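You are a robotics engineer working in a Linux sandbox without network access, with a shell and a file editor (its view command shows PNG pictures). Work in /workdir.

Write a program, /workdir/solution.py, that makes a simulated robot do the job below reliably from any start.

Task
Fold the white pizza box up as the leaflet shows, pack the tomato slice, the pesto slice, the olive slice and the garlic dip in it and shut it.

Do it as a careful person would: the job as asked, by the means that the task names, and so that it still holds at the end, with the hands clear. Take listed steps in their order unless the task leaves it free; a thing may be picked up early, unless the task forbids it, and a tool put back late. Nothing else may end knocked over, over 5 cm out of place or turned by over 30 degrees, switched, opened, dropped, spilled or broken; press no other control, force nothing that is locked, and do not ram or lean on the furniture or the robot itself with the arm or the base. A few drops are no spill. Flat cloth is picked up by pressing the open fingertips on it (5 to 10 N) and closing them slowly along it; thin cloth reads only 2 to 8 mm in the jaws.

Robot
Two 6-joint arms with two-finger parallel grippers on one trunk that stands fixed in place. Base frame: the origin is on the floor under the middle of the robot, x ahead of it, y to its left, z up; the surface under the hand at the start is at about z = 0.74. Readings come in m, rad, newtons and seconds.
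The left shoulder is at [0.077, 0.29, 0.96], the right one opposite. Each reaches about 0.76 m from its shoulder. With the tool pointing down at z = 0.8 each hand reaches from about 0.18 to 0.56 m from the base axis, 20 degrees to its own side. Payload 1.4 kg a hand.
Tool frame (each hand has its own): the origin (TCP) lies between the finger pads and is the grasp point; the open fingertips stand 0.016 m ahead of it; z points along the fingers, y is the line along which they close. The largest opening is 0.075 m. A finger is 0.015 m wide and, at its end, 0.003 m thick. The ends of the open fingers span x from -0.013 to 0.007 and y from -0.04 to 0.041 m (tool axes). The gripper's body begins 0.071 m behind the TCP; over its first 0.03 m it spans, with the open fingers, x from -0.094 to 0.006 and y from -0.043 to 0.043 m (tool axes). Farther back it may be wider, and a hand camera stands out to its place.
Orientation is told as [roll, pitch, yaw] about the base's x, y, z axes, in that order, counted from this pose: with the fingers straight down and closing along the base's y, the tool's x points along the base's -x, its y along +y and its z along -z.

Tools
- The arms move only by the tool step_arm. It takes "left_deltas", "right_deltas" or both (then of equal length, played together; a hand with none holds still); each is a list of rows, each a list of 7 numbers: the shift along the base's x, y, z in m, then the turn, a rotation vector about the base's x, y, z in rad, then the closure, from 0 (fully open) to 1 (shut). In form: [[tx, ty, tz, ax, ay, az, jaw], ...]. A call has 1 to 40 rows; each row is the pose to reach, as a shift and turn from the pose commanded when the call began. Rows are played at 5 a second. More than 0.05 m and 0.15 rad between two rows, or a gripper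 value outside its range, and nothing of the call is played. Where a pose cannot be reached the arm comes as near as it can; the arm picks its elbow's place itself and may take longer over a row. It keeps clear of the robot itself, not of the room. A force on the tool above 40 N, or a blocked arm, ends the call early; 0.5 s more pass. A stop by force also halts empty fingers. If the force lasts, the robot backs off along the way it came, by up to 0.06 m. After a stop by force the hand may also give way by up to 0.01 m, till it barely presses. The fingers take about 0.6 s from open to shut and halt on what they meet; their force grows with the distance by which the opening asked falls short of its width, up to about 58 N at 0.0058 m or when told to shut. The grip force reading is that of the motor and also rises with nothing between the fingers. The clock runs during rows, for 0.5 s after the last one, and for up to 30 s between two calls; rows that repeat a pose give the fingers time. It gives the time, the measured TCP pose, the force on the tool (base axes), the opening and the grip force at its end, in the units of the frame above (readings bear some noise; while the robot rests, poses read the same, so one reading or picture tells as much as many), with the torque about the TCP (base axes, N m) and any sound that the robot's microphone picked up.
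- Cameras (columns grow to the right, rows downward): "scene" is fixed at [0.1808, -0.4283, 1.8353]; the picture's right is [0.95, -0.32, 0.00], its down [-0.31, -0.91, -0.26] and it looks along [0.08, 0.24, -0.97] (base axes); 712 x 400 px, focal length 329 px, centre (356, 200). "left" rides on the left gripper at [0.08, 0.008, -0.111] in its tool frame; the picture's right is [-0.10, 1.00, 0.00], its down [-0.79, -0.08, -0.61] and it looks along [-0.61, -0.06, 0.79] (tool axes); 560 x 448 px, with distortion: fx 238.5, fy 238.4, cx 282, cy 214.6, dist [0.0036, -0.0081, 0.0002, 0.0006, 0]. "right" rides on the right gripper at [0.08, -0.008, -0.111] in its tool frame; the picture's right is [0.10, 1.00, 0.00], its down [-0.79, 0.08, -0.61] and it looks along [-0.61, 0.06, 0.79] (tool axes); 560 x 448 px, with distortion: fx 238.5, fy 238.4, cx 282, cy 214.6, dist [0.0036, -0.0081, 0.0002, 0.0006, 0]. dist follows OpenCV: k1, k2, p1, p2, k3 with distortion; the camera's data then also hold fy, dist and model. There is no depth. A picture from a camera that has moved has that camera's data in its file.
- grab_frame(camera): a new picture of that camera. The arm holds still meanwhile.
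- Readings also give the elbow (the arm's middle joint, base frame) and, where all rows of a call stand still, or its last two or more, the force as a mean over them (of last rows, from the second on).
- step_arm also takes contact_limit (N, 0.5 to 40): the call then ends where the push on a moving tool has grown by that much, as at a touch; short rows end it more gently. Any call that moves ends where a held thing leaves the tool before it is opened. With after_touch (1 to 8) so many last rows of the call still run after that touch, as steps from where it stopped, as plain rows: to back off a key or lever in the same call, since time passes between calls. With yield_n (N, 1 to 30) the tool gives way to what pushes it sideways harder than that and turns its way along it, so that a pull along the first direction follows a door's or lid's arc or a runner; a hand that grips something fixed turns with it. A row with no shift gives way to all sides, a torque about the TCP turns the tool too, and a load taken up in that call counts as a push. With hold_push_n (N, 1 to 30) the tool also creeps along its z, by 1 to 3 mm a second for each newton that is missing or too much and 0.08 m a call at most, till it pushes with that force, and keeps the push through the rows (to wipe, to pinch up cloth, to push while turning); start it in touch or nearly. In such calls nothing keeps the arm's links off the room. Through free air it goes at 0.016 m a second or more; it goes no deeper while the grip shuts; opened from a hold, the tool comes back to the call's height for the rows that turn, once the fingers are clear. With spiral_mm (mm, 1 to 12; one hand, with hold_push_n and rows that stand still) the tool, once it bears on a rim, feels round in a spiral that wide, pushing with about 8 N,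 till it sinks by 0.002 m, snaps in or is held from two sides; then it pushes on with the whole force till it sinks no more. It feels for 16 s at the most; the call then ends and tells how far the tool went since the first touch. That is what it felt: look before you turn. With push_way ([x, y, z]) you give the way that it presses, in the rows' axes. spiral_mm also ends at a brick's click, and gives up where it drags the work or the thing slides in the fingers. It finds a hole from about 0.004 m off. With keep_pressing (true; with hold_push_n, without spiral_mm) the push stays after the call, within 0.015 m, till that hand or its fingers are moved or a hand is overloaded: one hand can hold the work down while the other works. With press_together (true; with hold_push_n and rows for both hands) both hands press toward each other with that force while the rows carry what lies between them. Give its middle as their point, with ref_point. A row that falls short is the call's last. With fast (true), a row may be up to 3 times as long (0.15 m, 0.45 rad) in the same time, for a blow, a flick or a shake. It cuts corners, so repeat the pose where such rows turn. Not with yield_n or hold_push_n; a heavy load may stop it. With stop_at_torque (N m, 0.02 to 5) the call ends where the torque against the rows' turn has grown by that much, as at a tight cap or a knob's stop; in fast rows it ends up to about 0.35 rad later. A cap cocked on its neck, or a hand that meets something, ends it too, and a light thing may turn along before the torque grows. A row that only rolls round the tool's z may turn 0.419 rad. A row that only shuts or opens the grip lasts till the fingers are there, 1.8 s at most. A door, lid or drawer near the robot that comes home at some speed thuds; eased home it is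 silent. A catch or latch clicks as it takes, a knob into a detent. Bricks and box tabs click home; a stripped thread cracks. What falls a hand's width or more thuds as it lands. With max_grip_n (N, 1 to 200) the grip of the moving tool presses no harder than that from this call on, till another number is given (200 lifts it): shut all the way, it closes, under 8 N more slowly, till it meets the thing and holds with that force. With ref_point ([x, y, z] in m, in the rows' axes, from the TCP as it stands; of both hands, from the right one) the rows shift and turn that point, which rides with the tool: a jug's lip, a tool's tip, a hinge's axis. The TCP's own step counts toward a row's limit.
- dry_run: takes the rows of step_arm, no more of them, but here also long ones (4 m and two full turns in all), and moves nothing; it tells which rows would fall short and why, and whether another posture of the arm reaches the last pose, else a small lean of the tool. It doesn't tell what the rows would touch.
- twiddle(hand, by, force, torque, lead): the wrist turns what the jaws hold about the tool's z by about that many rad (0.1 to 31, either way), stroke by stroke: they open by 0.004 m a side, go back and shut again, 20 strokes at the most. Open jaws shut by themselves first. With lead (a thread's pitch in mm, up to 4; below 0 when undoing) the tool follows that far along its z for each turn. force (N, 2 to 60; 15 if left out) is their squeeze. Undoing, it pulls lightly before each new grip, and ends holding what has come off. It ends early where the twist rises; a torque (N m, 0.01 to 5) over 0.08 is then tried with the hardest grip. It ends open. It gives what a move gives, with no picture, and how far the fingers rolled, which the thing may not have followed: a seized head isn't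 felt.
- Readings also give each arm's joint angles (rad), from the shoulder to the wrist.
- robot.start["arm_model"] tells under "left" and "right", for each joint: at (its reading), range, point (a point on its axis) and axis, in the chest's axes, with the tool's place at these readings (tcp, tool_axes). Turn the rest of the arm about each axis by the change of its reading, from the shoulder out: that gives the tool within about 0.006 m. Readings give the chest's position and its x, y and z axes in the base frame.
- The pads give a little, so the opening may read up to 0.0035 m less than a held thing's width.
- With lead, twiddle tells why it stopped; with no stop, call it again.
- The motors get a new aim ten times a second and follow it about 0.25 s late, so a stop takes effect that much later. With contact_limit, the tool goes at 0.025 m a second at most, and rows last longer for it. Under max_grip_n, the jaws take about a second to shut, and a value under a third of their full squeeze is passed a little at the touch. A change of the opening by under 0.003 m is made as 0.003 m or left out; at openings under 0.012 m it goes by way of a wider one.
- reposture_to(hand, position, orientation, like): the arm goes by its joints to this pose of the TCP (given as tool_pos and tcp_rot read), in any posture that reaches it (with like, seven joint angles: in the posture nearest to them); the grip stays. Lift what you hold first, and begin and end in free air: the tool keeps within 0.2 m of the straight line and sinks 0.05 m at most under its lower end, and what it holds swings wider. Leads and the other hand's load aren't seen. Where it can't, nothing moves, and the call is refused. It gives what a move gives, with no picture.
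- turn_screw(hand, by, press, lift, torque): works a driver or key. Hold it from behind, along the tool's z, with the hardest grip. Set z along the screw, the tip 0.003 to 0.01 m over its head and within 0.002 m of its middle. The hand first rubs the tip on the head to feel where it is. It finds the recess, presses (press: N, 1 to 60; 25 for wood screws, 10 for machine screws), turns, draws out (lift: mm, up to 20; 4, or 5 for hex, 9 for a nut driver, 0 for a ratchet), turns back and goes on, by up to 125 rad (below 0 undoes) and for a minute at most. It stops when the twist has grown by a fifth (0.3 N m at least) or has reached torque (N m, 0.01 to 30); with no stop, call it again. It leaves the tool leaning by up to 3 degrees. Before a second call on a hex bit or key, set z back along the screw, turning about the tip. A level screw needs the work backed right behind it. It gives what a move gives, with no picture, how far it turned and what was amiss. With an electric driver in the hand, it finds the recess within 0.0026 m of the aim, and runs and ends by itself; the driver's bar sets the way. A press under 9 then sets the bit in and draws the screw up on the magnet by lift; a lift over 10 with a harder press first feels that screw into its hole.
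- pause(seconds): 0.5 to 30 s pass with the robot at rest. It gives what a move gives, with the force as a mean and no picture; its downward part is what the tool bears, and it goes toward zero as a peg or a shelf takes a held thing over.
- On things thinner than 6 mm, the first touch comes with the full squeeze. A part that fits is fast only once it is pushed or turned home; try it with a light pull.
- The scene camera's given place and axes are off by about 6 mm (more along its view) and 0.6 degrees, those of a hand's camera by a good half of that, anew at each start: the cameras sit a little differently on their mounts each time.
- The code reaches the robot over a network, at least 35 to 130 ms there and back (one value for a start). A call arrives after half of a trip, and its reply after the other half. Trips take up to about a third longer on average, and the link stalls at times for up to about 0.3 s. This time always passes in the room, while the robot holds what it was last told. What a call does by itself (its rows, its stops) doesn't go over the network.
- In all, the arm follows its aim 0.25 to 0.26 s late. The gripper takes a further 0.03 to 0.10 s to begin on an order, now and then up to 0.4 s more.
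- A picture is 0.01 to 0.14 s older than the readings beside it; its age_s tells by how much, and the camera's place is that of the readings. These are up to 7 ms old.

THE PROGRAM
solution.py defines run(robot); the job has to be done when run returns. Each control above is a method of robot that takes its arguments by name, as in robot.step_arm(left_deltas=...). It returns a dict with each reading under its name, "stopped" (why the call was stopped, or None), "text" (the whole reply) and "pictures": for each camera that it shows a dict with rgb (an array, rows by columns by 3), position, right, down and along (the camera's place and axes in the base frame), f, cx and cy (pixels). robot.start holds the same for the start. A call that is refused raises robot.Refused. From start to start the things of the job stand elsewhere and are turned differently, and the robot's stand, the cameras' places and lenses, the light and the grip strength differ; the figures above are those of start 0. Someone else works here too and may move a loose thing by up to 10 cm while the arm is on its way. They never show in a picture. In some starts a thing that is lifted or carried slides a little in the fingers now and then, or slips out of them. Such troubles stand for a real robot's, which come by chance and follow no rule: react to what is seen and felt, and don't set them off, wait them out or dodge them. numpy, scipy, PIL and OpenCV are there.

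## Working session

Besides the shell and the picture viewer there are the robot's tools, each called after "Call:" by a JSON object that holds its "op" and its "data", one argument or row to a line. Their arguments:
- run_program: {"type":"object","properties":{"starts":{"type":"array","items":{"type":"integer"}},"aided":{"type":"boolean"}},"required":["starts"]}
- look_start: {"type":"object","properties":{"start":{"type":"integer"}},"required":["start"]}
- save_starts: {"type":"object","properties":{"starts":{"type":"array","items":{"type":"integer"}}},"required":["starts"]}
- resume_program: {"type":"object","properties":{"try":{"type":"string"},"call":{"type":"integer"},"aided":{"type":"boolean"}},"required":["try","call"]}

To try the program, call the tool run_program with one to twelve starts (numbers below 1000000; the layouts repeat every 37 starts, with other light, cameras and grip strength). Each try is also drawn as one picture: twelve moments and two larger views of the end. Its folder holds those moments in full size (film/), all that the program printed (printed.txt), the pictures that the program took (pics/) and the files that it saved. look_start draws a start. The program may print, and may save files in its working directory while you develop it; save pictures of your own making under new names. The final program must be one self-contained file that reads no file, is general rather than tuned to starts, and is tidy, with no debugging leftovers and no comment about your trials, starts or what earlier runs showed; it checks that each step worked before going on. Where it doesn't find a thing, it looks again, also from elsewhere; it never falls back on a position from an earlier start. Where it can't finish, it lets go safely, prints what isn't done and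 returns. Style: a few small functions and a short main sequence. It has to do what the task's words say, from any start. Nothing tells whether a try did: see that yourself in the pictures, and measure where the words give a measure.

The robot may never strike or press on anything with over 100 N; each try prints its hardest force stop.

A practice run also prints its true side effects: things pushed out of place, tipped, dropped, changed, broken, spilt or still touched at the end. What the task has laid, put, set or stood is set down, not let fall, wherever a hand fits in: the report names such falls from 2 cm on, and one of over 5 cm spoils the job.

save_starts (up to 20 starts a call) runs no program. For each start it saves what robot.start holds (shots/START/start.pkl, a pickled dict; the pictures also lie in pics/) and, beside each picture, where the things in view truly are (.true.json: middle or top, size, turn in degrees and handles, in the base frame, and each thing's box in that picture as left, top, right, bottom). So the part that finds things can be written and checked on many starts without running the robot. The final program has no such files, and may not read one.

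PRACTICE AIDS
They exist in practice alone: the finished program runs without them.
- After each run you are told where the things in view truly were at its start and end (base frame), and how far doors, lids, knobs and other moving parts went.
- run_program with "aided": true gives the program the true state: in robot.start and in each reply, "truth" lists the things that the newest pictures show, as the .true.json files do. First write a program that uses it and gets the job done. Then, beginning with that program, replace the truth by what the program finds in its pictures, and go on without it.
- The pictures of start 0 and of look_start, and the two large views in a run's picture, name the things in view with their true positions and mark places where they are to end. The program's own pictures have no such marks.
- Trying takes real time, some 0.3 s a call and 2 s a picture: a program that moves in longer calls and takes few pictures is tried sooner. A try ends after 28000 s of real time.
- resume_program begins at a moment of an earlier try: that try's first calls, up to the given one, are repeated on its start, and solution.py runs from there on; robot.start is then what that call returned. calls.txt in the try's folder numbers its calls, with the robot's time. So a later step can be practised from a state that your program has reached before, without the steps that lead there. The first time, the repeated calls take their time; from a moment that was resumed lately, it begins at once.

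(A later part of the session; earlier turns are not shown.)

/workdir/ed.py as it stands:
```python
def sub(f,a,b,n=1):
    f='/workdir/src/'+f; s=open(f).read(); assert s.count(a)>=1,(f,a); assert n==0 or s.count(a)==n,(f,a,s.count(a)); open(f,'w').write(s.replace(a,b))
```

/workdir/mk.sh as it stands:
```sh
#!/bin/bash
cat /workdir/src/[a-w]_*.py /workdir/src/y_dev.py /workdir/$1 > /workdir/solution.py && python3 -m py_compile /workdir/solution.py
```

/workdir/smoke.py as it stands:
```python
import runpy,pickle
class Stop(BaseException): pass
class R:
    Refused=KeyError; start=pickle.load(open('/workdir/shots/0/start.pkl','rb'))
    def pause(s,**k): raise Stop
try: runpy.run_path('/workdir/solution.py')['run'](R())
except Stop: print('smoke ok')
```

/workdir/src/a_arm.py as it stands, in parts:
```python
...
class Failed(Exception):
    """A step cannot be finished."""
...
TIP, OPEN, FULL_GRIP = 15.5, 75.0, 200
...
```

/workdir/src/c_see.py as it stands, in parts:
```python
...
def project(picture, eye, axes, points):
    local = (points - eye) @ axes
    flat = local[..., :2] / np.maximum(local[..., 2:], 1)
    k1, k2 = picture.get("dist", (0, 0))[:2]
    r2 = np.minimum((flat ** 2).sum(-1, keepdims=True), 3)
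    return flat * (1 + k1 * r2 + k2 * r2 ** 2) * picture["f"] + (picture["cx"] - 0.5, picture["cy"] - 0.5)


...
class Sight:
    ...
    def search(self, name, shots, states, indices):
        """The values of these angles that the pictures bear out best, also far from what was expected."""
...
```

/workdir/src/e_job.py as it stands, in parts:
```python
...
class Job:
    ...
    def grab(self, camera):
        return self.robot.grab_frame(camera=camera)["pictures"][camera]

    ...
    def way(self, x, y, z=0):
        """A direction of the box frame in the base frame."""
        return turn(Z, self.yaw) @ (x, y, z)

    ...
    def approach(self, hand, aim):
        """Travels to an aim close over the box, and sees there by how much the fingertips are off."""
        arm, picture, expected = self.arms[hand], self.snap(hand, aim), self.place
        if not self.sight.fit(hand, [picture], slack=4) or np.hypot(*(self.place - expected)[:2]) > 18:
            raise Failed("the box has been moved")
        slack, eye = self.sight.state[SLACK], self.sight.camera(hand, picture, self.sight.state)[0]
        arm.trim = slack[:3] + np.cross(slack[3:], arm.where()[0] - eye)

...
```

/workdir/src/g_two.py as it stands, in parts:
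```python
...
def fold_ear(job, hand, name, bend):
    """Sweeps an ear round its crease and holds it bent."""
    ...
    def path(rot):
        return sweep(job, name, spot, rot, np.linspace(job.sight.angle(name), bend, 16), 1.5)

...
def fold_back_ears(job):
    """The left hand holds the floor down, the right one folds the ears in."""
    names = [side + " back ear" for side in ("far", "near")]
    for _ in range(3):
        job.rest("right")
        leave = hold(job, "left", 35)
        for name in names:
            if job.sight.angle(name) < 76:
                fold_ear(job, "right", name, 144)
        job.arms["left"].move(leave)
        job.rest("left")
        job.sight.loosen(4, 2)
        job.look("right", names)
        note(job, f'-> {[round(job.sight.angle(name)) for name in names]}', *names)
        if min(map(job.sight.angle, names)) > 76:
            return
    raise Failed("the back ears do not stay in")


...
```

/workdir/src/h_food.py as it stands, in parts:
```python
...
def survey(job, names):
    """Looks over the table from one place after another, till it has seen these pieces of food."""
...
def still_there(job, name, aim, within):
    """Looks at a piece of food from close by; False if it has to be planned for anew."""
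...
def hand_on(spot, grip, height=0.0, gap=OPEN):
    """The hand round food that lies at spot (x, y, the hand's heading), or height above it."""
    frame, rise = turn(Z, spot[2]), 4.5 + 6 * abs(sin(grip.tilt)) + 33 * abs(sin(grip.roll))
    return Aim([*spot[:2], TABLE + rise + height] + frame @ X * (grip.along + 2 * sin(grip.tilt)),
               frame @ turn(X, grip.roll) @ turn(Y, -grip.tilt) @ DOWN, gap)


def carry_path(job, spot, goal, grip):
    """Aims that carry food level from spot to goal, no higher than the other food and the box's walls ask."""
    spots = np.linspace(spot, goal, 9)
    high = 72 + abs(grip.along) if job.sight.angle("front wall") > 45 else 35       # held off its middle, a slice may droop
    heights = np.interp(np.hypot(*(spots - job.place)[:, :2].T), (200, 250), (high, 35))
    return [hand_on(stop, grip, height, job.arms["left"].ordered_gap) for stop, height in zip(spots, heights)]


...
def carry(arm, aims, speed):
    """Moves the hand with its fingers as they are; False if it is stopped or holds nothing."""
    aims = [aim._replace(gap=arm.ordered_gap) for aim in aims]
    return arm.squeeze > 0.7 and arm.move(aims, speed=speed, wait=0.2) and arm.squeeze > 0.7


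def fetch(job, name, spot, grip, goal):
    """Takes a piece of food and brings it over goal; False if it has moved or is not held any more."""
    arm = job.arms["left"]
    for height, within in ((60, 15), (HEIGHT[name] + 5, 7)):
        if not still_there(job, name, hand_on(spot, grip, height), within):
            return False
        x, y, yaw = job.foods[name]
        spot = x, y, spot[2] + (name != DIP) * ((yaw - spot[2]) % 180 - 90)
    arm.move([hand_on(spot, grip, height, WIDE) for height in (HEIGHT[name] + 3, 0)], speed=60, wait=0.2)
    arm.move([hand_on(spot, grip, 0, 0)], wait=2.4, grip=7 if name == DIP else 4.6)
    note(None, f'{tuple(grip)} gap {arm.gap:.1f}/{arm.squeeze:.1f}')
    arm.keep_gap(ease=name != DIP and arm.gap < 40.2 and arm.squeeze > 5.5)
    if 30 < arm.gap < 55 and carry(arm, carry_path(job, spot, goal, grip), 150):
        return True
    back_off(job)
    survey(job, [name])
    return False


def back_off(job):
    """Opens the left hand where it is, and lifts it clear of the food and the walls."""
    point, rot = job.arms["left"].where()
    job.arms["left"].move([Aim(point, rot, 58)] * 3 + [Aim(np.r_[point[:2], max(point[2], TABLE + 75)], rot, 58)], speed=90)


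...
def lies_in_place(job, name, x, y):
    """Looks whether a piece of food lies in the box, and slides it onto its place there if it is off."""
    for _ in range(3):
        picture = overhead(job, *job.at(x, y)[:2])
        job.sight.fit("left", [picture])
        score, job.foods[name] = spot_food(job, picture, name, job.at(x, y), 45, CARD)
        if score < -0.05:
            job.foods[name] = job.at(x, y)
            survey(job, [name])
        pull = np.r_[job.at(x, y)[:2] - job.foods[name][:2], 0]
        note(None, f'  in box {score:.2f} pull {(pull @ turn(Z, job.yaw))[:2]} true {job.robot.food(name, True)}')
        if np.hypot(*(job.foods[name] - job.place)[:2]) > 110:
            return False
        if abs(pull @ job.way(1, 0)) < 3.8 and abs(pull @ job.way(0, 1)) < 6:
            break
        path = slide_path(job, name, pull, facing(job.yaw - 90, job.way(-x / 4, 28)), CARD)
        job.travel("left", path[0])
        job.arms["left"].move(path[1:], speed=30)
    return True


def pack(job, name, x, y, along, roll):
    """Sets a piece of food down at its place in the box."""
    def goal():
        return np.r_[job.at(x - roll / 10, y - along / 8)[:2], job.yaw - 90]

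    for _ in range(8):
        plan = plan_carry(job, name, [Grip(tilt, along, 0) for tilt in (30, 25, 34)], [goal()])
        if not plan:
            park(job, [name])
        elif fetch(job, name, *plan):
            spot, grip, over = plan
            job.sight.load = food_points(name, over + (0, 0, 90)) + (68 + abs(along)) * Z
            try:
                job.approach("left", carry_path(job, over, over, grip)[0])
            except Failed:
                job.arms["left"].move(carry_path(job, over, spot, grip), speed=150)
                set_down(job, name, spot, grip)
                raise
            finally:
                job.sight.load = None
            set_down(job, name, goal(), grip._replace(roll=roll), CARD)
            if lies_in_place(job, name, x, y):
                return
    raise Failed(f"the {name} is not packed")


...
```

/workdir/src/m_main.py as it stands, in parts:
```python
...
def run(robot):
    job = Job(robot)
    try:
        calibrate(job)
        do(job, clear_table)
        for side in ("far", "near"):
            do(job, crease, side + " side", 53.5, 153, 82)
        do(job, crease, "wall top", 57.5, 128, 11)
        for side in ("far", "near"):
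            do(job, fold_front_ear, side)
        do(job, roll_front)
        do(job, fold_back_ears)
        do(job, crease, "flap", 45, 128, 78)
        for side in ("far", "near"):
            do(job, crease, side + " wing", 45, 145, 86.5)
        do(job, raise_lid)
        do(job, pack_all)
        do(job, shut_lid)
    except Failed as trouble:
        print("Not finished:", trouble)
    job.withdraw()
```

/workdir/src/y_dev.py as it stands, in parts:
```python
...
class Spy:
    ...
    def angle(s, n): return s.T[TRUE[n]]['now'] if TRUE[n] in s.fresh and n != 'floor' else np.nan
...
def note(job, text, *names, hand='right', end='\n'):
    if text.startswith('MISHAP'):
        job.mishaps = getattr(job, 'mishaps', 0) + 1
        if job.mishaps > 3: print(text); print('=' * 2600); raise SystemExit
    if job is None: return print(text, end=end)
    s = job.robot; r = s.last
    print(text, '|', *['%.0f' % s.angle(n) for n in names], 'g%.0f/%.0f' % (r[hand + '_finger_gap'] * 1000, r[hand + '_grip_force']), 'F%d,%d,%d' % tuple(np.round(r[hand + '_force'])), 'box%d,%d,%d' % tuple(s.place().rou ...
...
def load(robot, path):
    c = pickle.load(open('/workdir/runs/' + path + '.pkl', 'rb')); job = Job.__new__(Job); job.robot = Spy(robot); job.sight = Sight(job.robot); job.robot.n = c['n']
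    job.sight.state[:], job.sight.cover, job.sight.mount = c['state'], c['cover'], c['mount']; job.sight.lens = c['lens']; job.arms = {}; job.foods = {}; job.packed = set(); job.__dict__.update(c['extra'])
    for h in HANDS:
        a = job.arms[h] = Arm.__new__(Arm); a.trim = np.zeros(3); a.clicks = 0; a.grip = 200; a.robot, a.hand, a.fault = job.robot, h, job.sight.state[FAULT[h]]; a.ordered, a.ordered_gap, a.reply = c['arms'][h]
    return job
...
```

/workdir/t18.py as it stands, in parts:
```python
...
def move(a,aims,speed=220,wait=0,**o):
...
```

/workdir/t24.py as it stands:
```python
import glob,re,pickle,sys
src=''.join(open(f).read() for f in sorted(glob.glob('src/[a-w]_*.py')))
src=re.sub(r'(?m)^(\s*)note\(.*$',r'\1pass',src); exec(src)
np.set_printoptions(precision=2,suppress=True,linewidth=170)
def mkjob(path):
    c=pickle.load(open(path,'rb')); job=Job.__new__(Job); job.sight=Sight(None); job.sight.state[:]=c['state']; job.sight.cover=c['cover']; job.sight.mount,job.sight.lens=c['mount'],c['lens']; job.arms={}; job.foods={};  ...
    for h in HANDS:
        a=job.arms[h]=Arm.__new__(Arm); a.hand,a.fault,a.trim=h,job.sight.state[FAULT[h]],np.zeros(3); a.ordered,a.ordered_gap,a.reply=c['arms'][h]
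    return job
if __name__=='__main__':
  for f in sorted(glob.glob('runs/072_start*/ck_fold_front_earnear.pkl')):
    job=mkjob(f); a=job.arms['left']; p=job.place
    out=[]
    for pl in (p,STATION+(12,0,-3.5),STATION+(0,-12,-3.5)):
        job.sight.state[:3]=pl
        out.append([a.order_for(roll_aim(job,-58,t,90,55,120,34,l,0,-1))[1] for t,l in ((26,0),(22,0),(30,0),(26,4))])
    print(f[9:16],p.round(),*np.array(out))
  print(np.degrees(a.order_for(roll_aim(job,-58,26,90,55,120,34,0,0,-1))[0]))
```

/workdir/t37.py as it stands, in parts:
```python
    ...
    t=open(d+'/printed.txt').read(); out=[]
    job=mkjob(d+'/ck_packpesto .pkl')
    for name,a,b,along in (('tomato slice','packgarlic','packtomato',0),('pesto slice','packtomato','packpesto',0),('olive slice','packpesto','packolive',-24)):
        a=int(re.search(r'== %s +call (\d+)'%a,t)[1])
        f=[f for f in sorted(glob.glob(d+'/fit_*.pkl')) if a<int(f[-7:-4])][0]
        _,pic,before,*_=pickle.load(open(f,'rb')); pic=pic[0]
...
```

Call:
{"op": "run_program", "data": {
  "starts": [91,89,8,55],
  "aided": true
}}

```text
start 91: the program ran to its end; ended at 282 s after 151 calls; force stops 0; side effects: none; picture: runs/088_start91/film.png
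truly, at the start (base frame, m): white pizza box middle [0.411, -0.225, 0.741], turned -155.0 degrees; tomato slice middle [0.248, 0.057, 0.749], turned -168.0 degrees; white pizza box inside top [0.411, -0.226, 0.743], turned -155.0 degrees; pesto slice middle [0.299, 0.264, 0.749], turned 119.0 degrees; olive slice middle [0.444, 0.127, 0.749], turned -87.0 degrees; garlic dip middle [0.362, 0.039, 0.751], turned -154.0 degrees; white pizza box right side middle [0.304, -0.275, 0.741], turned to 0.0 degrees (shut 90.0, open 0.0); white pizza box front wall middle [0.359, -0.113, 0.741], turned to -0.0 degrees (shut 90.0, open 0.0); white pizza box right front ear middle [0.252, -0.164, 0.741], turned to -0.0 degrees (shut 90.0, open 0.0); white pizza box wall top middle [0.346, -0.086, 0.741], turned to -0.0 degrees (shut 90.0, open 0.0); white pizza box inner wall middle [0.333, -0.059, 0.741], turned to -0.0 degrees (shut 90.0, open 0.0); white pizza box left side middle [0.518, -0.175, 0.741], turned to 0.0 degrees (shut 90.0, open 0.0); white pizza box back wall middle [0.463, -0.337, 0.741], turned to -0.0 degrees (shut 90.0, open 0.0); white pizza box right back ear middle [0.356, -0.386, 0.741], turned to 0.0 degrees (shut 90.0, open 0.0); white pizza box left front ear middle [0.466, -0.064, 0.741], turned to -0.0 degrees (shut 90.0, open 0.0); white pizza box left back ear middle [0.57, -0.286, 0.741], turned to 0.0 degrees (shut 90.0, open 0.0)
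truly, at the end (base frame, m): white pizza box middle [0.411, -0.225, 0.741], turned -155.0 degrees; tomato slice middle [0.558, 0.244, 0.749], turned -167.0 degrees; white pizza box inside top [0.411, -0.226, 0.743], turned -155.0 degrees; pesto slice middle [0.299, 0.264, 0.749], turned 119.0 degrees; olive slice middle [0.477, 0.239, 0.749], turned -167.0 degrees; garlic dip middle [0.401, 0.25, 0.751], turned -172.0 degrees; white pizza box right back ear middle [0.356, -0.386, 0.741], turned to 0.0 degrees (shut 90.0, open 0.0); white pizza box right side middle [0.304, -0.275, 0.741], turned to 0.0 degrees (shut 90.0, open 0.0); white pizza box right lid wing middle [0.417, -0.492, 0.741], turned to 0.0 degrees (shut 90.0, open 0.0); white pizza box back wall middle [0.463, -0.337, 0.741], turned to -0.0 degrees (shut 90.0, open 0.0); white pizza box lid middle [0.513, -0.443, 0.741], turned to 0.0 degrees (shut 90.0, open 0.0); white pizza box right front ear middle [0.252, -0.164, 0.741], turned to -0.0 degrees (shut 90.0, open 0.0); white pizza box front wall middle [0.359, -0.113, 0.741], turned to -0.0 degrees (shut 90.0, open 0.0); white pizza box left back ear middle [0.57, -0.286, 0.741], turned to 0.0 degrees (shut 90.0, open 0.0); white pizza box lid flap middle [0.561, -0.546, 0.741], turned to 0.0 degrees (shut 90.0, open 0.0); white pizza box left front ear middle [0.466, -0.064, 0.741], turned to -0.0 degrees (shut 90.0, open 0.0)
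truly, parts that move: white pizza box right side turns from 90 (shut) to 0 (open) degrees: 0 at the start, 0 to 0 on the way, 0 at the end; white pizza box front wall turns from 90 (shut) to 0 (open) degrees: -0 at the start, -0 to -0 on the way, -0 at the end; white pizza box right front ear turns from 90 (shut) to 0 (open) degrees: -0 at the start, -0 to -0 on the way, -0 at the end; white pizza box wall top turns from 90 (shut) to 0 (open) degrees: -0 at the start, -0 to -0 on the way, -0 at the end; white pizza box inner wall turns from 90 (shut) to 0 (open) degrees: -0 at the start, -0 to -0 on the way, -0 at the end; white pizza box left side turns from 90 (shut) to 0 (open) degrees: 0 at the start, 0 to 0 on the way, 0 at the end; white pizza box back wall turns from 90 (shut) to 0 (open) degrees: -0 at the start, -0 to -0 on the way, -0 at the end; white pizza box right back ear turns from 90 (shut) to 0 (open) degrees: 0 at the start, 0 to 0 on the way, 0 at the end
================================================================================================================================================================================================================================================================================================================================================================================================================================================================================================================================================================================================================================================================================================================================================================================================================================================================================================================================================================================================================================================================================================================================================================================================================================================================================================================================================================================================================================================================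===================================================================================================================================================================================================================================================================================================================================================================================================================================================================================================================================================================================================================================================================================================================================================================================================================================================================================================================================================================================================================================================================================================================================

start 89: the program ran to its end; ended at 288 s after 157 calls; force stops 0; side effects: none; picture: runs/088_start89/film.png
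truly, at the start (base frame, m): white pizza box middle [0.393, -0.274, 0.741], turned -162.0 degrees; tomato slice middle [0.282, 0.219, 0.749], turned -92.0 degrees; white pizza box inside top [0.394, -0.276, 0.743], turned -162.0 degrees; pesto slice middle [0.266, 0.038, 0.749], turned -163.0 degrees; olive slice middle [0.47, 0.021, 0.749], turned -68.0 degrees; garlic dip middle [0.397, 0.125, 0.751], turned 91.0 degrees; white pizza box right side middle [0.28, -0.31, 0.741], turned to 0.0 degrees (shut 90.0, open 0.0); white pizza box right front ear middle [0.244, -0.193, 0.741], turned to 0.0 degrees (shut 90.0, open 0.0); white pizza box front wall middle [0.356, -0.157, 0.741], turned to 0.0 degrees (shut 90.0, open 0.0); white pizza box wall top middle [0.347, -0.128, 0.742], turned to -0.0 degrees (shut 90.0, open 0.0); white pizza box inner wall middle [0.338, -0.1, 0.742], turned to 0.0 degrees (shut 90.0, open 0.0); white pizza box right back ear middle [0.318, -0.427, 0.741], turned to 0.0 degrees (shut 90.0, open 0.0); white pizza box left side middle [0.506, -0.239, 0.741], turned to 0.0 degrees (shut 90.0, open 0.0); white pizza box back wall middle [0.43, -0.392, 0.741], turned to 0.0 degrees (shut 90.0, open 0.0); white pizza box left front ear middle [0.469, -0.122, 0.742], turned to -0.0 degrees (shut 90.0, open 0.0); white pizza box left back ear middle [0.543, -0.355, 0.741], turned to 0.0 degrees (shut 90.0, open 0.0)
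truly, at the end (base frame, m): white pizza box middle [0.393, -0.274, 0.741], turned -162.0 degrees; tomato slice middle [0.282, 0.219, 0.749], turned -92.0 degrees; white pizza box inside top [0.394, -0.276, 0.743], turned -162.0 degrees; pesto slice middle [0.493, 0.244, 0.749], turned -169.0 degrees; olive slice middle [0.573, 0.246, 0.749], turned -168.0 degrees; garlic dip middle [0.412, 0.247, 0.751], turned 73.0 degrees; white pizza box right back ear middle [0.318, -0.427, 0.741], turned to 0.0 degrees (shut 90.0, open 0.0); white pizza box right side middle [0.28, -0.31, 0.741], turned to 0.0 degrees (shut 90.0, open 0.0); white pizza box back wall middle [0.43, -0.392, 0.741], turned to 0.0 degrees (shut 90.0, open 0.0); white pizza box right lid wing middle [0.364, -0.54, 0.741], turned to 0.0 degrees (shut 90.0, open 0.0); white pizza box lid middle [0.466, -0.504, 0.741], turned to 0.0 degrees (shut 90.0, open 0.0); white pizza box right front ear middle [0.244, -0.193, 0.741], turned to 0.0 degrees (shut 90.0, open 0.0); white pizza box left back ear middle [0.543, -0.355, 0.741], turned to 0.0 degrees (shut 90.0, open 0.0); white pizza box front wall middle [0.356, -0.157, 0.741], turned to 0.0 degrees (shut 90.0, open 0.0); white pizza box left side middle [0.506, -0.239, 0.741], turned to 0.0 degrees (shut 90.0, open 0.0); white pizza box wall top middle [0.347, -0.128, 0.742], turned to -0.0 degrees (shut 90.0, open 0.0)
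truly, parts that move: white pizza box right side turns from 90 (shut) to 0 (open) degrees: 0 at the start, 0 to 0 on the way, 0 at the end; white pizza box right front ear turns from 90 (shut) to 0 (open) degrees: 0 at the start, 0 to 0 on the way, 0 at the end; white pizza box front wall turns from 90 (shut) to 0 (open) degrees: 0 at the start, 0 to 0 on the way, 0 at the end; white pizza box wall top turns from 90 (shut) to 0 (open) degrees: -0 at the start, -0 to -0 on the way, -0 at the end; white pizza box inner wall turns from 90 (shut) to 0 (open) degrees: 0 at the start, 0 to 0 on the way, 0 at the end; white pizza box right back ear turns from 90 (shut) to 0 (open) degrees: 0 at the start, 0 to 0 on the way, 0 at the end; white pizza box left side turns from 90 (shut) to 0 (open) degrees: 0 at the start, 0 to 0 on the way, 0 at the end; white pizza box back wall turns from 90 (shut) to 0 (open) degrees: 0 at the start, 0 to 0 on the way, 0 at the end
================================================================================================================================================================================================================================================================================================================================================================================================================================================================================================================================================================================================================================================================================================================================================================================================================================================================================================================================================================================================================================================================================================================================================================================================================================================================================================================================================================================================================================================================================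===================================================================================================================================================================================================================================================================================================================================================================================================================================================================================================================================================================================================================================================================================================================================================================================================================================================================================================================================================================================================================================================================================================================

start 8: the program ran to its end; ended at 263 s after 153 calls; force stops 0; side effects: none; picture: runs/088_start8/film.png
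truly, at the start (base frame, m): white pizza box middle [0.399, -0.154, 0.741], turned -171.0 degrees; tomato slice middle [0.366, 0.359, 0.749], turned 42.0 degrees; white pizza box inside top [0.399, -0.156, 0.743], turned -171.0 degrees; pesto slice middle [0.314, 0.171, 0.749], turned 22.0 degrees; olive slice middle [0.558, 0.223, 0.749], turned 63.0 degrees; garlic dip middle [0.426, 0.245, 0.751], turned -50.0 degrees; white pizza box right front ear middle [0.263, -0.052, 0.741], turned to -0.0 degrees (shut 90.0, open 0.0); white pizza box front wall middle [0.38, -0.032, 0.741], turned to -0.0 degrees (shut 90.0, open 0.0); white pizza box wall top middle [0.375, -0.003, 0.741], turned to -0.0 degrees (shut 90.0, open 0.0); white pizza box right side middle [0.282, -0.173, 0.741], turned to 0.0 degrees (shut 90.0, open 0.0); white pizza box inner wall middle [0.371, 0.026, 0.741], turned to -0.0 degrees (shut 90.0, open 0.0); white pizza box left front ear middle [0.497, -0.015, 0.741], turned to -0.0 degrees (shut 90.0, open 0.0); white pizza box left side middle [0.516, -0.136, 0.741], turned to 0.0 degrees (shut 90.0, open 0.0); white pizza box right back ear middle [0.302, -0.294, 0.741], turned to 0.0 degrees (shut 90.0, open 0.0); white pizza box back wall middle [0.418, -0.276, 0.741], turned to -0.0 degrees (shut 90.0, open 0.0); white pizza box left back ear middle [0.535, -0.257, 0.741], turned to 0.0 degrees (shut 90.0, open 0.0)
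truly, at the end (base frame, m): white pizza box middle [0.399, -0.154, 0.741], turned -171.0 degrees; tomato slice middle [0.366, 0.358, 0.749], turned 41.0 degrees; white pizza box inside top [0.399, -0.156, 0.743], turned -171.0 degrees; pesto slice middle [0.264, 0.332, 0.749], turned 13.0 degrees; olive slice middle [0.555, 0.251, 0.749], turned 13.0 degrees; garlic dip middle [0.426, 0.244, 0.751], turned -50.0 degrees; white pizza box right lid wing middle [0.331, -0.413, 0.741], turned to 0.0 degrees (shut 90.0, open 0.0); white pizza box right back ear middle [0.302, -0.294, 0.741], turned to 0.0 degrees (shut 90.0, open 0.0); white pizza box lid middle [0.437, -0.393, 0.741], turned to 0.0 degrees (shut 90.0, open 0.0); white pizza box back wall middle [0.418, -0.276, 0.741], turned to -0.0 degrees (shut 90.0, open 0.0); white pizza box lid flap middle [0.454, -0.505, 0.741], turned to 0.0 degrees (shut 90.0, open 0.0); white pizza box right side middle [0.282, -0.173, 0.741], turned to 0.0 degrees (shut 90.0, open 0.0); white pizza box left lid wing middle [0.544, -0.379, 0.741], turned to 0.0 degrees (shut 90.0, open 0.0); white pizza box left back ear middle [0.535, -0.257, 0.741], turned to 0.0 degrees (shut 90.0, open 0.0); white pizza box inner wall middle [0.371, 0.026, 0.741], turned to -0.0 degrees (shut 90.0, open 0.0); white pizza box wall top middle [0.375, -0.003, 0.741], turned to -0.0 degrees (shut 90.0, open 0.0)
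truly, parts that move: white pizza box right front ear turns from 90 (shut) to 0 (open) degrees: -0 at the start, -0 to -0 on the way, -0 at the end; white pizza box front wall turns from 90 (shut) to 0 (open) degrees: -0 at the start, -0 to -0 on the way, -0 at the end; white pizza box wall top turns from 90 (shut) to 0 (open) degrees: -0 at the start, -0 to -0 on the way, -0 at the end; white pizza box right side turns from 90 (shut) to 0 (open) degrees: 0 at the start, 0 to 0 on the way, 0 at the end; white pizza box inner wall turns from 90 (shut) to 0 (open) degrees: -0 at the start, -0 to -0 on the way, -0 at the end; white pizza box left front ear turns from 90 (shut) to 0 (open) degrees: -0 at the start, -0 to -0 on the way, -0 at the end; white pizza box left side turns from 90 (shut) to 0 (open) degrees: 0 at the start, 0 to 0 on the way, 0 at the end; white pizza box right back ear turns from 90 (shut) to 0 (open) degrees: 0 at the start, 0 to 0 on the way, 0 at the end
===========================================================================================================================================================================================================================================================================================================================================================================================================================================================================================================================================================================================================================================================================================================================================================================================================================================================================================================================================================================================================================================================================================================================================================================================================================================================================================================================================================================================================================================================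========================================================================================================================================================================================================================================================================================================================================================================================================================================================================================================================================================================================================================================================================================================================================================================================================================================================================================================================================================================================================================================================================================================================================

start 55: the program ran to its end; ended at 328 s after 184 calls; force stops 0; side effects: none; picture: runs/088_start55/film.png
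truly, at the start (base frame, m): white pizza box middle [0.377, -0.317, 0.741], turned -161.0 degrees; tomato slice middle [0.291, 0.06, 0.749], turned -95.0 degrees; white pizza box inside top [0.377, -0.318, 0.743], turned -161.0 degrees; pesto slice middle [0.245, 0.135, 0.749], turned -89.0 degrees; olive slice middle [0.355, 0.252, 0.749], turned -110.0 degrees; garlic dip middle [0.491, -0.005, 0.751], turned -28.0 degrees; white pizza box front wall middle [0.337, -0.2, 0.741], turned to -0.0 degrees (shut 90.0, open 0.0); white pizza box wall top middle [0.328, -0.171, 0.741], turned to -0.0 degrees (shut 90.0, open 0.0); white pizza box right front ear middle [0.226, -0.238, 0.741], turned to -0.0 degrees (shut 90.0, open 0.0); white pizza box inner wall middle [0.319, -0.144, 0.741], turned to -0.0 degrees (shut 90.0, open 0.0); white pizza box right side middle [0.264, -0.354, 0.741], turned to 0.0 degrees (shut 90.0, open 0.0); white pizza box left front ear middle [0.449, -0.163, 0.741], turned to -0.0 degrees (shut 90.0, open 0.0); white pizza box left side middle [0.489, -0.279, 0.741], turned to 0.0 degrees (shut 90.0, open 0.0); white pizza box back wall middle [0.416, -0.434, 0.741], turned to -0.0 degrees (shut 90.0, open 0.0); white pizza box right back ear middle [0.304, -0.47, 0.741], turned to 0.0 degrees (shut 90.0, open 0.0); white pizza box left back ear middle [0.527, -0.395, 0.741], turned to 0.0 degrees (shut 90.0, open 0.0)
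truly, at the end (base frame, m): white pizza box middle [0.377, -0.317, 0.741], turned -161.0 degrees; tomato slice middle [0.522, 0.318, 0.749], turned -163.0 degrees; white pizza box inside top [0.377, -0.318, 0.743], turned -161.0 degrees; pesto slice middle [0.474, 0.25, 0.749], turned -166.0 degrees; olive slice middle [0.319, 0.252, 0.749], turned -167.0 degrees; garlic dip middle [0.396, 0.254, 0.751], turned -46.0 degrees; white pizza box right side middle [0.264, -0.354, 0.741], turned to 0.0 degrees (shut 90.0, open 0.0); white pizza box right back ear middle [0.304, -0.47, 0.741], turned to 0.0 degrees (shut 90.0, open 0.0); white pizza box back wall middle [0.416, -0.434, 0.741], turned to -0.0 degrees (shut 90.0, open 0.0); white pizza box right front ear middle [0.226, -0.238, 0.741], turned to -0.0 degrees (shut 90.0, open 0.0); white pizza box right lid wing middle [0.352, -0.583, 0.741], turned to 0.0 degrees (shut 90.0, open 0.0); white pizza box front wall middle [0.337, -0.2, 0.741], turned to -0.0 degrees (shut 90.0, open 0.0); white pizza box lid middle [0.453, -0.545, 0.741], turned to 0.0 degrees (shut 90.0, open 0.0); white pizza box wall top middle [0.328, -0.171, 0.741], turned to -0.0 degrees (shut 90.0, open 0.0); white pizza box left side middle [0.489, -0.279, 0.741], turned to 0.0 degrees (shut 90.0, open 0.0); white pizza box left back ear middle [0.527, -0.395, 0.741], turned to 0.0 degrees (shut 90.0, open 0.0)
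truly, parts that move: white pizza box front wall turns from 90 (shut) to 0 (open) degrees: -0 at the start, -0 to -0 on the way, -0 at the end; white pizza box wall top turns from 90 (shut) to 0 (open) degrees: -0 at the start, -0 to -0 on the way, -0 at the end; white pizza box right front ear turns from 90 (shut) to 0 (open) degrees: -0 at the start, -0 to -0 on the way, -0 at the end; white pizza box inner wall turns from 90 (shut) to 0 (open) degrees: -0 at the start, -0 to -0 on the way, -0 at the end; white pizza box right side turns from 90 (shut) to 0 (open) degrees: 0 at the start, 0 to 0 on the way, 0 at the end; white pizza box left front ear turns from 90 (shut) to 0 (open) degrees: -0 at the start, -0 to -0 on the way, -0 at the end; white pizza box left side turns from 90 (shut) to 0 (open) degrees: 0 at the start, 0 to 0 on the way, 0 at the end; white pizza box back wall turns from 90 (shut) to 0 (open) degrees: -0 at the start, -0 to -0 on the way, -0 at the end
============================================================================================================================================================================================================================================================================================================================================================================================================================================================================================================================================================================================================================================================================================================================================================================================================================================================================================================================================================================================================================================================================================================================================================================================================================================================================================================================================================================================================================================================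=======================================================================================================================================================================================================================================================================================================================================================================================================================================================================================================================================================================================================================================================================================================================================================================================================================================================================================================================================================================================================================================================================================================================================
```

```bash
cd /workdir; for d in runs/088_*; do echo ${d##*_}; grep -v '^====' $d/printed.txt | tail -n 1 | sed 's/.*down [0-9./]* //' | cut -c1-700; done; cat > t38.py <<'E'
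from t24 import *
ims=[]
for d in sorted(glob.glob('runs/088_start*')):
    job=mkjob(d+'/ck_end.pkl')
    for name,spot,grip,a,b,t,state,place in pickle.load(open(d+'/pairs.pkl','rb')):
        job.sight.state[:]=state
        if name[0]=='o' or t.get('tilt',0)>0:
            pair=np.vstack([p['rgb'][70:270,200:360,::-1] for p in (a,b)]).copy()
            cv2.putText(pair,'%s %d t%s z%d'%(name[:1],grip[1],t.get('tilt',0),t['centre'][2]*1000-740),(2,15),0,0.5,(0,255,255),1); ims.append(pair)
print(len(ims))
while len(ims)%11: ims.append(ims[0]*0)
cv2.imwrite('v/m.png',np.vstack([np.hstack(ims[i:i+11]) for i in range(0,len(ims),11)]))
E
python3 t38.py
```

```text
start55
gar (30, 0, 0) 50.4/7.4 True 0 45 ; oli (30, 0, 0) 43.2/3.3 True 0 44 ; oli (30, -24, 0) 43.2/3.1 True 3 41 ; oli (30, -38, 0) 43.2/3.3 True 0 43 ; oli (30, -44, 0) 43.8/2.3 True 4 40 ; pes (30, 0, 0) 42.9/3.0 True 0 42 ; pes (30, -42, 0) 45.0/4.2 True 9 33 ; tom (30, 0, 0) 42.9/3.3 True 0 42 ; tom (30, -42, 0) 42.0/3.5 True 0 41 ; == end call 184 t 328
start8
gar (30, 0, 0) 50.2/9.2 True 0 46 ; oli (30, 0, 0) 41.5/5.3 True 0 41 ; oli (30, -24, 0) 43.1/3.3 True 0 41 ; oli (30, -38, 0) 43.4/3.4 True 6 34 ; [! 97  4 (left hand): LEFT] oli (30, -44, 0) 41.8/4.6 True 0 40 ; pes (30, 0, 0) 43.4/3.3 True 0 43 ; pes (30, -42, 0) 41.5/4.8 True 0 43 ; tom (30, 0, 0) 40.6/6.0 True 0 42 ; tom (30, -42, 0) 41.8/4.1 True 0 43 ; == end call 153 t 263
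start89
== end call 157 t 288
start91
tom (30, 0, 0) 41.9/4.2 True 0 41 ; tom (30, -42, 0) 44.5/2.4 True 17 26 ; == end call 151 t 282
20
```

View /workdir/v/m.png

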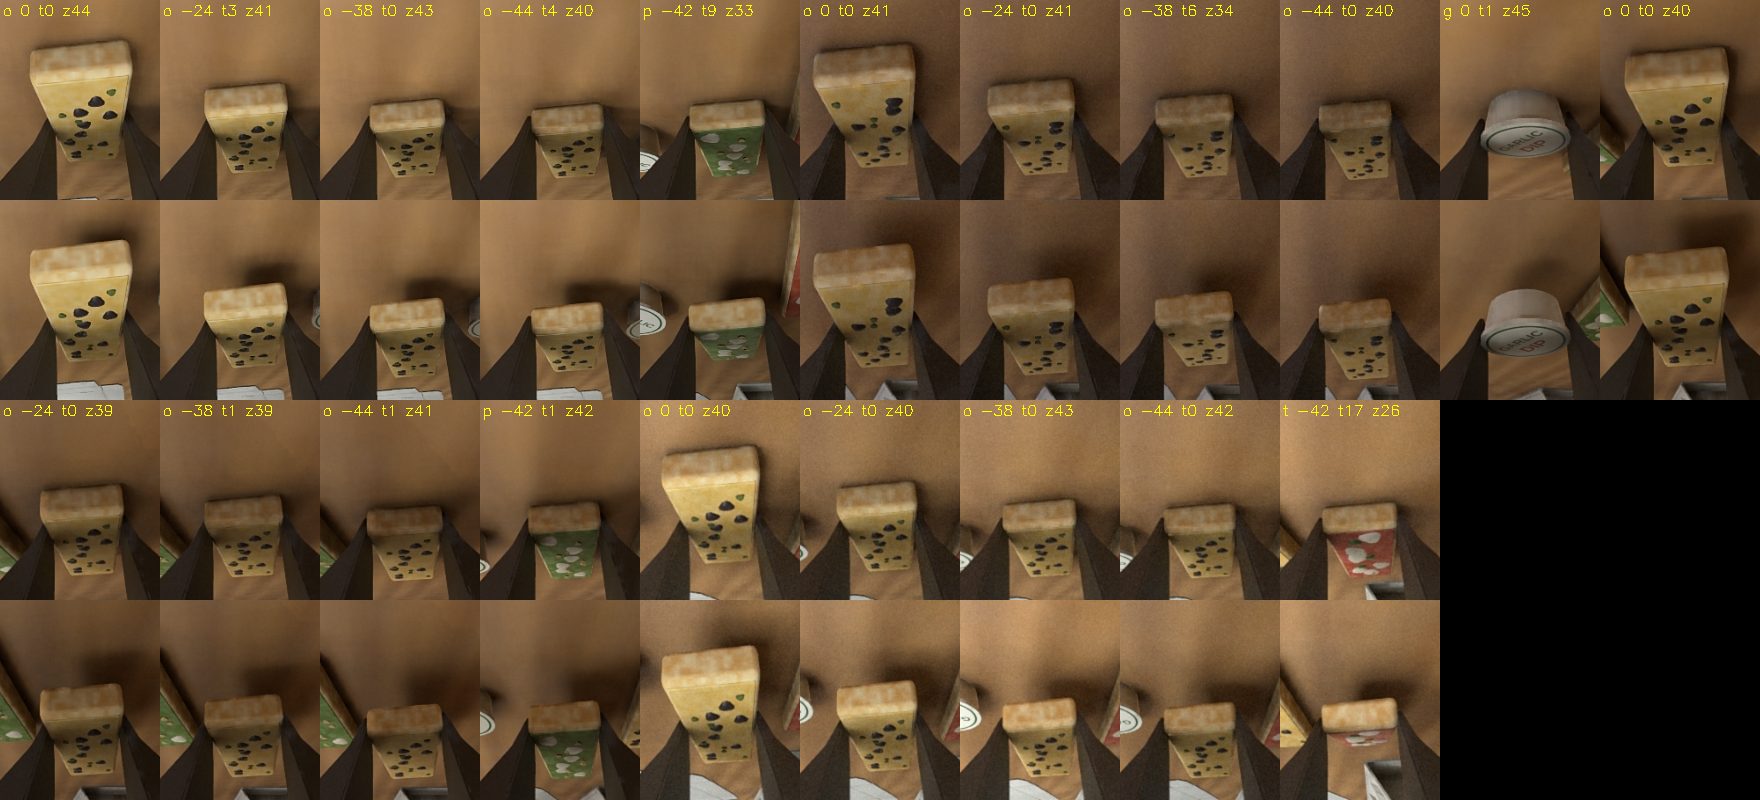

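```bash
cd /workdir; cat > t39.py <<'E'
from t24 import *
def alike(job,a,b):
    offset,axes=job.sight.mount['left']
    u,v=np.int32(project(a,offset,axes,TIP*Z))
    a,b=[cv2.GaussianBlur(np.log(np.float32(p['rgb'])+4),(0,0),2.5) for p in (a,b)]
    return cv2.matchTemplate(b[v-55:v+40,u-30:u+30],a[v-45:v+30,u-20:u+20],cv2.TM_CCOEFF_NORMED).max()
for d in sorted(glob.glob('runs/088_start*')):
    job=mkjob(d+'/ck_end.pkl'); data=pickle.load(open(d+'/pairs.pkl','rb'))
    print(d[14:],*['%s%d t%d %.2f;'%(name[0],grip[1],t.get('tilt',0),alike(job,a,b)) for name,spot,grip,a,b,t,state,place in data])
    e=d.replace('088','087')
    if glob.glob(e):
        t=open(e+'/printed.txt').read()
        for name,tag,along in (('garlic dip','raise_lid',0),('tomato slice','packgarlic',0),('pesto slice','packtomato',0),('olive slice','packpesto',-24)):
            n=int(re.search(r'== %s +call (\d+)'%tag,t)[1]); f=[f for f in sorted(glob.glob(e+'/fit_*.pkl')) if n<int(f[-7:-4])][0]
            pic=pickle.load(open(f,'rb'))[1][0]
            print('  ',name,['%.2f'%alike(job,x[3],pic) for x in data if x[0]==name and x[2][1]==along],end='')
        print()
E
python3 t39.py
```

```text
55 g0 t0 0.92; o0 t0 1.00; o-24 t3 0.87; o-38 t0 0.74; o-44 t4 0.59; p0 t0 1.00; p-42 t9 0.61; t0 t0 1.00; t-42 t0 0.83;
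8 g0 t0 0.85; o0 t0 1.00; o-24 t0 0.96; o-38 t6 0.73; o-44 t0 0.69; p0 t0 1.00; p-42 t0 0.40; t0 t0 1.00; t-42 t0 0.54;
89 g0 t1 0.84; o0 t0 1.00; o-24 t0 0.89; o-38 t1 0.62; o-44 t1 0.33; p0 t0 1.00; p-42 t1 0.51;
   garlic dip ['-0.12']   tomato slice []   pesto slice ['0.93']   olive slice ['0.60']
91 g0 t0 0.89; o0 t0 1.00; o-24 t0 0.94; o-38 t0 0.76; o-44 t0 0.71; t0 t0 1.00; t-42 t17 0.42;
   garlic dip ['-0.12']   tomato slice ['0.94']   pesto slice []   olive slice ['0.44']
```

```bash
cd /workdir; for w in "b[v-28:v+38,u-24:u+24],a[v-20:v+30,u-16:u+16]" "b[v-20:v+40,u-28:u+28],a[v-10:v+30,u-18:u+18]"; do sed -E "s/matchTemplate\(.*,cv2.TM_CCOEFF_NORMED/matchTemplate($w,cv2.TM_CCOEFF_NORMED/" t39.py > t39b.py; python3 t39b.py; echo; done
```

```text
55 g0 t0 0.84; o0 t0 1.00; o-24 t3 0.99; o-38 t0 0.98; o-44 t4 0.93; p0 t0 1.00; p-42 t9 0.91; t0 t0 1.00; t-42 t0 0.98;
8 g0 t0 0.62; o0 t0 1.00; o-24 t0 0.99; o-38 t6 0.92; o-44 t0 0.89; p0 t0 1.00; p-42 t0 0.94; t0 t0 1.00; t-42 t0 0.96;
89 g0 t1 0.89; o0 t0 1.00; o-24 t0 0.99; o-38 t1 0.96; o-44 t1 0.74; p0 t0 1.00; p-42 t1 0.82;
   garlic dip ['0.59']   tomato slice []   pesto slice ['0.87']   olive slice ['0.97']
91 g0 t0 0.82; o0 t0 1.00; o-24 t0 1.00; o-38 t0 0.97; o-44 t0 0.95; t0 t0 1.00; t-42 t17 0.70;
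   garlic dip ['0.66']   tomato slice ['0.94']   pesto slice []   olive slice ['0.53']

55 g0 t0 0.89; o0 t0 1.00; o-24 t3 0.99; o-38 t0 0.99; o-44 t4 0.99; p0 t0 1.00; p-42 t9 0.94; t0 t0 1.00; t-42 t0 0.99;
8 g0 t0 0.75; o0 t0 1.00; o-24 t0 1.00; o-38 t6 0.93; o-44 t0 0.98; p0 t0 1.00; p-42 t0 0.97; t0 t0 1.00; t-42 t0 0.99;
89 g0 t1 0.94; o0 t0 1.00; o-24 t0 1.00; o-38 t1 1.00; o-44 t1 0.69; p0 t0 1.00; p-42 t1 0.99;
   garlic dip ['0.79']   tomato slice []   pesto slice ['0.90']   olive slice ['0.98']
91 g0 t0 0.90; o0 t0 1.00; o-24 t0 1.00; o-38 t0 0.99; o-44 t0 0.98; t0 t0 1.00; t-42 t17 0.82;
   garlic dip ['0.76']   tomato slice ['0.95']   pesto slice []   olive slice ['0.40']
```

```bash
cd /workdir; python3 - <<'E'
from ed import sub
sub('g_two.py','''    """The left hand holds the floor down, the right one folds the ears in."""
    names = [side + " back ear" for side in ("far", "near")]
    for _ in range(3):
''','''    """The left hand holds the floor down, the right one folds the ears in; one that stuck out would jam the back wall."""
    names = [side + " back ear" for side in ("far", "near")]
    for bend, enough in ((149, 88.5), (154, 88), (158, 80)):
''')
sub('g_two.py','''            if job.sight.angle(name) < 76:
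                fold_ear(job, "right", name, 144)
''','''            if job.sight.angle(name) <= 88.5:
                fold_ear(job, "right", name, bend)
''')
sub('g_two.py','''        if min(map(job.sight.angle, names)) > 76:
''','''        if min(map(job.sight.angle, names)) > enough:
''')
sub('h_food.py','''    """Takes a piece of food and brings it over goal; False if it has moved or is not held any more."""''',
'''    """Takes a piece of food and brings it over goal. Gives a picture of the fresh grip; None if the piece has moved or is lost."""''')
sub('h_food.py','''        if not still_there(job, name, hand_on(spot, grip, height), within):
            return False
''','''        if not still_there(job, name, hand_on(spot, grip, height), within):
            return None
''')
sub('h_food.py','''    if 30 < arm.gap < 55 and carry(arm, carry_path(job, spot, goal, grip), 150):
        return True
    back_off(job)
    survey(job, [name])
    return False
''','''    gripped = job.grab("left")
    if 30 < arm.gap < 55 and carry(arm, carry_path(job, spot, goal, grip), 150):
        return gripped
    back_off(job)
    survey(job, [name])
    return None


def droops(job, gripped):
    """Whether the slice between the left fingers looks different than in the picture of the fresh grip."""
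    u, v = np.int32(project(gripped, *job.sight.mount["left"], TIP * Z))
    then, now = (cv2.GaussianBlur(np.log(np.float32(picture["rgb"]) + 4), (0, 0), 2.5) for picture in (gripped, job.grab("left")))
    match = cv2.matchTemplate(now[v - 20:v + 40, u - 28:u + 28], then[v - 10:v + 30, u - 18:u + 18], cv2.TM_CCOEFF_NORMED)
    note(None, f'alike {match.max():.2f}', end=' ')
    return match.max() < 0.7
''')
sub('h_food.py','''    """Looks whether a piece of food lies in the box, and slides it onto its place there if it is off."""
    for _ in range(3):
''','''    """Looks whether a piece of food lies at its place in the box, and slides it there if it is a little off."""
    for slides_left in (3, 2, 1, 0):
''')
sub('h_food.py','''        if abs(pull @ job.way(1, 0)) < 3.8 and abs(pull @ job.way(0, 1)) < 6:
            break
''','''        if not slides_left or abs(pull @ job.way(1, 0)) < 3.8 and abs(pull @ job.way(0, 1)) < 6:
            return np.linalg.norm(pull) < 20
''')
sub('h_food.py','''        job.arms["left"].move(path[1:], speed=30)
    return True
''','''        job.arms["left"].move(path[1:], speed=30)
''')
sub('h_food.py','''        elif fetch(job, name, *plan):
''','''        elif gripped := fetch(job, name, *plan):
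''')
sub('h_food.py','''                job.approach("left", carry_path(job, over, over, grip)[0])
''','''                job.approach("left", carry_path(job, over, over, grip)[0])
                if along and droops(job, gripped):
                    raise Failed(f"the {name} hangs askew in the fingers")
''')
E
python3 --version; cat t18.py | head -70
```

```text
Python 3.13.15
import os
import t7,t15,sys,time,traceback
from t7 import *
from scipy.spatial.transform import Rotation
np.set_printoptions(precision=0,suppress=True,linewidth=170)
import importlib
src=''.join(open(f).read() for f in sorted(glob.glob('src/[a-w]_*.py')))
import re
src=re.sub(r'(?m)^(\s*)note\(.*$',r'\1pass',src)
src=src.replace('12, 86)','12, 88)').replace(*os.environ.get('REP','a|a').split('|')); G={}; exec(src,G)
c=pickle.load(open('runs/063_start8/ck_packed.pkl','rb'))
rng=np.random.default_rng(int(sys.argv[2]) if len(sys.argv)>2 else 0)
stats={}
def put(k,v):
    d=stats.setdefault(cur[0],{})
    if v<d.get(k,1e9):
        d[k]=v; f=sys._getframe(1); L=f.f_locals; a=L['a']; job=a.job
        why[cur[0],k]='%s<%s:%d box %s tip %s q %s'%(f.f_back.f_code.co_name,f.f_back.f_back.f_code.co_name,f.f_back.f_lineno,job.place,turn(Z,-job.yaw)@(L['aim'].point-job.at(0,0)),np.degrees(L['q']))
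why={}
cur=['']
def setpose(a,q,gap):
    pos,rot,_,_=links(a.hand,q); a.reply={a.hand+'_tool_pos':pos/1000,a.hand+'_tcp_rot':Rotation.from_matrix(rot@DOWN.T).as_euler('xyz'),a.hand+'_finger_gap':gap/1000,a.hand+'_grip_force':4}
def move(a,aims,speed=220,wait=0,**o):
    job=a.job; b=job.arms[other(a.hand)]; cb,rb=arm_balls(b.hand,joints(b.hand,*read_pose(b.reply,b.hand))[0],b.gap)
    for aim in aims:
        q,m,read=a.order_for(aim); m=min(m,a.margin([aim])); put('m'+a.hand[0],m*100)
        if m<0: raise G['Failed']('reach %s %s %.2f'%(a.hand,aim.point,m))
        poses=a.poses_to(a.ordered,q,220); a.ordered=poses[-1]; a.ordered_gap=aim.gap
        for p in poses[:-1:2]:
            qq,mm=joints(a.hand,*p); put('path'+a.hand[0],mm*100); ca,ra=arm_balls(a.hand,qq,aim.gap); put('apart',(cdist(ca,cb)-ra[:,None]-rb).min())
            pts=p[0]+hand_points(aim.gap)@p[1].T; put('plate',np.maximum(pts[:,0]-180,815-pts[:,2]).min())
        ca,ra=arm_balls(a.hand,read,aim.gap); put('apart',(cdist(ca,cb)-ra[:,None]-rb).min())
        setpose(a,read,45 if aim.gap==0 and ('pack' in cur[0] or 'clear' in cur[0]) and a.hand=='left' else max(aim.gap,2))
    if o.get("grip")==10 and a.hand=='left': a.clicks=2
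    return True
G['Arm'].move=move
def fit(s,name,p,slack=1.2):
    s.cover[3:18,3:18]=np.eye(15); return True
G['Job'].approach=lambda s,h,a:s.travel(h,a); G['Sight'].fit=fit; G['Job'].grab=lambda s,c:None
def spot_food(job,p,name,middle,reach,level=0): return 0.2,np.array(job.foods.get(name,job.true[name]),float)
G['spot_food']=spot_food
_sp=G['slide_path']
def slide_path(job,name,pull,rot,level=0): job.last=name,pull; return _sp(job,name,pull,rot,level)
G['slide_path']=slide_path
_di=G['draw_in']
def draw_in(job,name): _di(job,name); job.foods[name]=job.foods[name]+job.last[1]*.9
G['draw_in']=draw_in
def do(job,step,*d):
    cur[0]='bring'; G['bring_box'](job)
    if step.__name__!='crease' or 'side' not in d[0]: job.sight.state[:3]=G['STATION']+rng.uniform(-1,1,3)*(8,8,3.4)
    cur[0]=step.__name__+''.join(str(x)[:8] for x in d[:1]); step(job,*d)
G['do']=do; G['save']=lambda *a:None; G['calibrate']=lambda job:cur.__setitem__(0,'clear')
if len(sys.argv)>3: G['STATION']=np.array(eval(sys.argv[3]),float)
for s,place,foods in t15.layouts():
    if s not in eval(sys.argv[1]): continue
    job=G['Job'].__new__(G['Job']); job.sight=G['Sight'](None); job.sight.mount,job.sight.lens=c['mount'],c['lens']; job.arms={}; job.foods={}; job.packed=set(); job.true=foods; job.sight.state[:3]=place
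    for h in HANDS:
        a=job.arms[h]=G['Arm'].__new__(G['Arm']); a.hand,a.fault,a.trim,a.job,a.clicks=h,job.sight.state[FAULT[h]],np.zeros(3),job,0
        job.sight.state[FAULT[h]][:9]+=rng.normal(size=9)*np.r_[[.012]*3,[.025]*3,[.008]*3]
        q=a.order_for(G['REST'][h])[0]; setpose(a,q,75); a.ordered=links(h,q)[:2]; a.ordered_gap=75
    J=G['Job']; G['Job']=lambda r:job; t0=time.time()
    try: G['run'](None)
    except Exception: print(traceback.format_exc()[-400:])
    G['Job']=J; print(s,cur[0],'%.0fs'%(time.time()-t0),end='; ')
print()
for k,d in stats.items():
    for n,v in d.items():
        if v<dict(apart=34,plate=0).get(n,7): print(k,n,'%.0f'%v,why[k,n])
```

```bash
cd /workdir; sed -i "s/G\['Job'\].grab=lambda s,c:None/G['Job'].grab=lambda s,c:{'x':1}; G['droops']=lambda *a:False/" t18.py; timeout 550 python3 t18.py "range(0,4)" 2>&1 | cut -c1-260 | tail -n 30; ./mk.sh x0.py; python3 smoke.py
```

```text
0 shut_lid 22s; 1 shut_lid 20s; 2 shut_lid 20s; 3 shut_lid 23s; 
fold_front_earnear apart 19 fold_ear<fold_front_ear:1145 box [386. -92.   4.] tip [-56.  64.  35.] q [-47.  33. 111.  11. -18.  36.]
roll_front ml 5 press_tabs<roll_front:1227 box [389. -94.  -0.] tip [55. 93. 70.] q [-38.  71.  44.  85. -16. -35.]
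shut_lid apart 33 <genexpr><lower_lid:1310 box [382. -86.  -1.] tip [ 0. 12. 76.] q [ 28.  24. 117.  21.  12.  32.]
smoke ok
```

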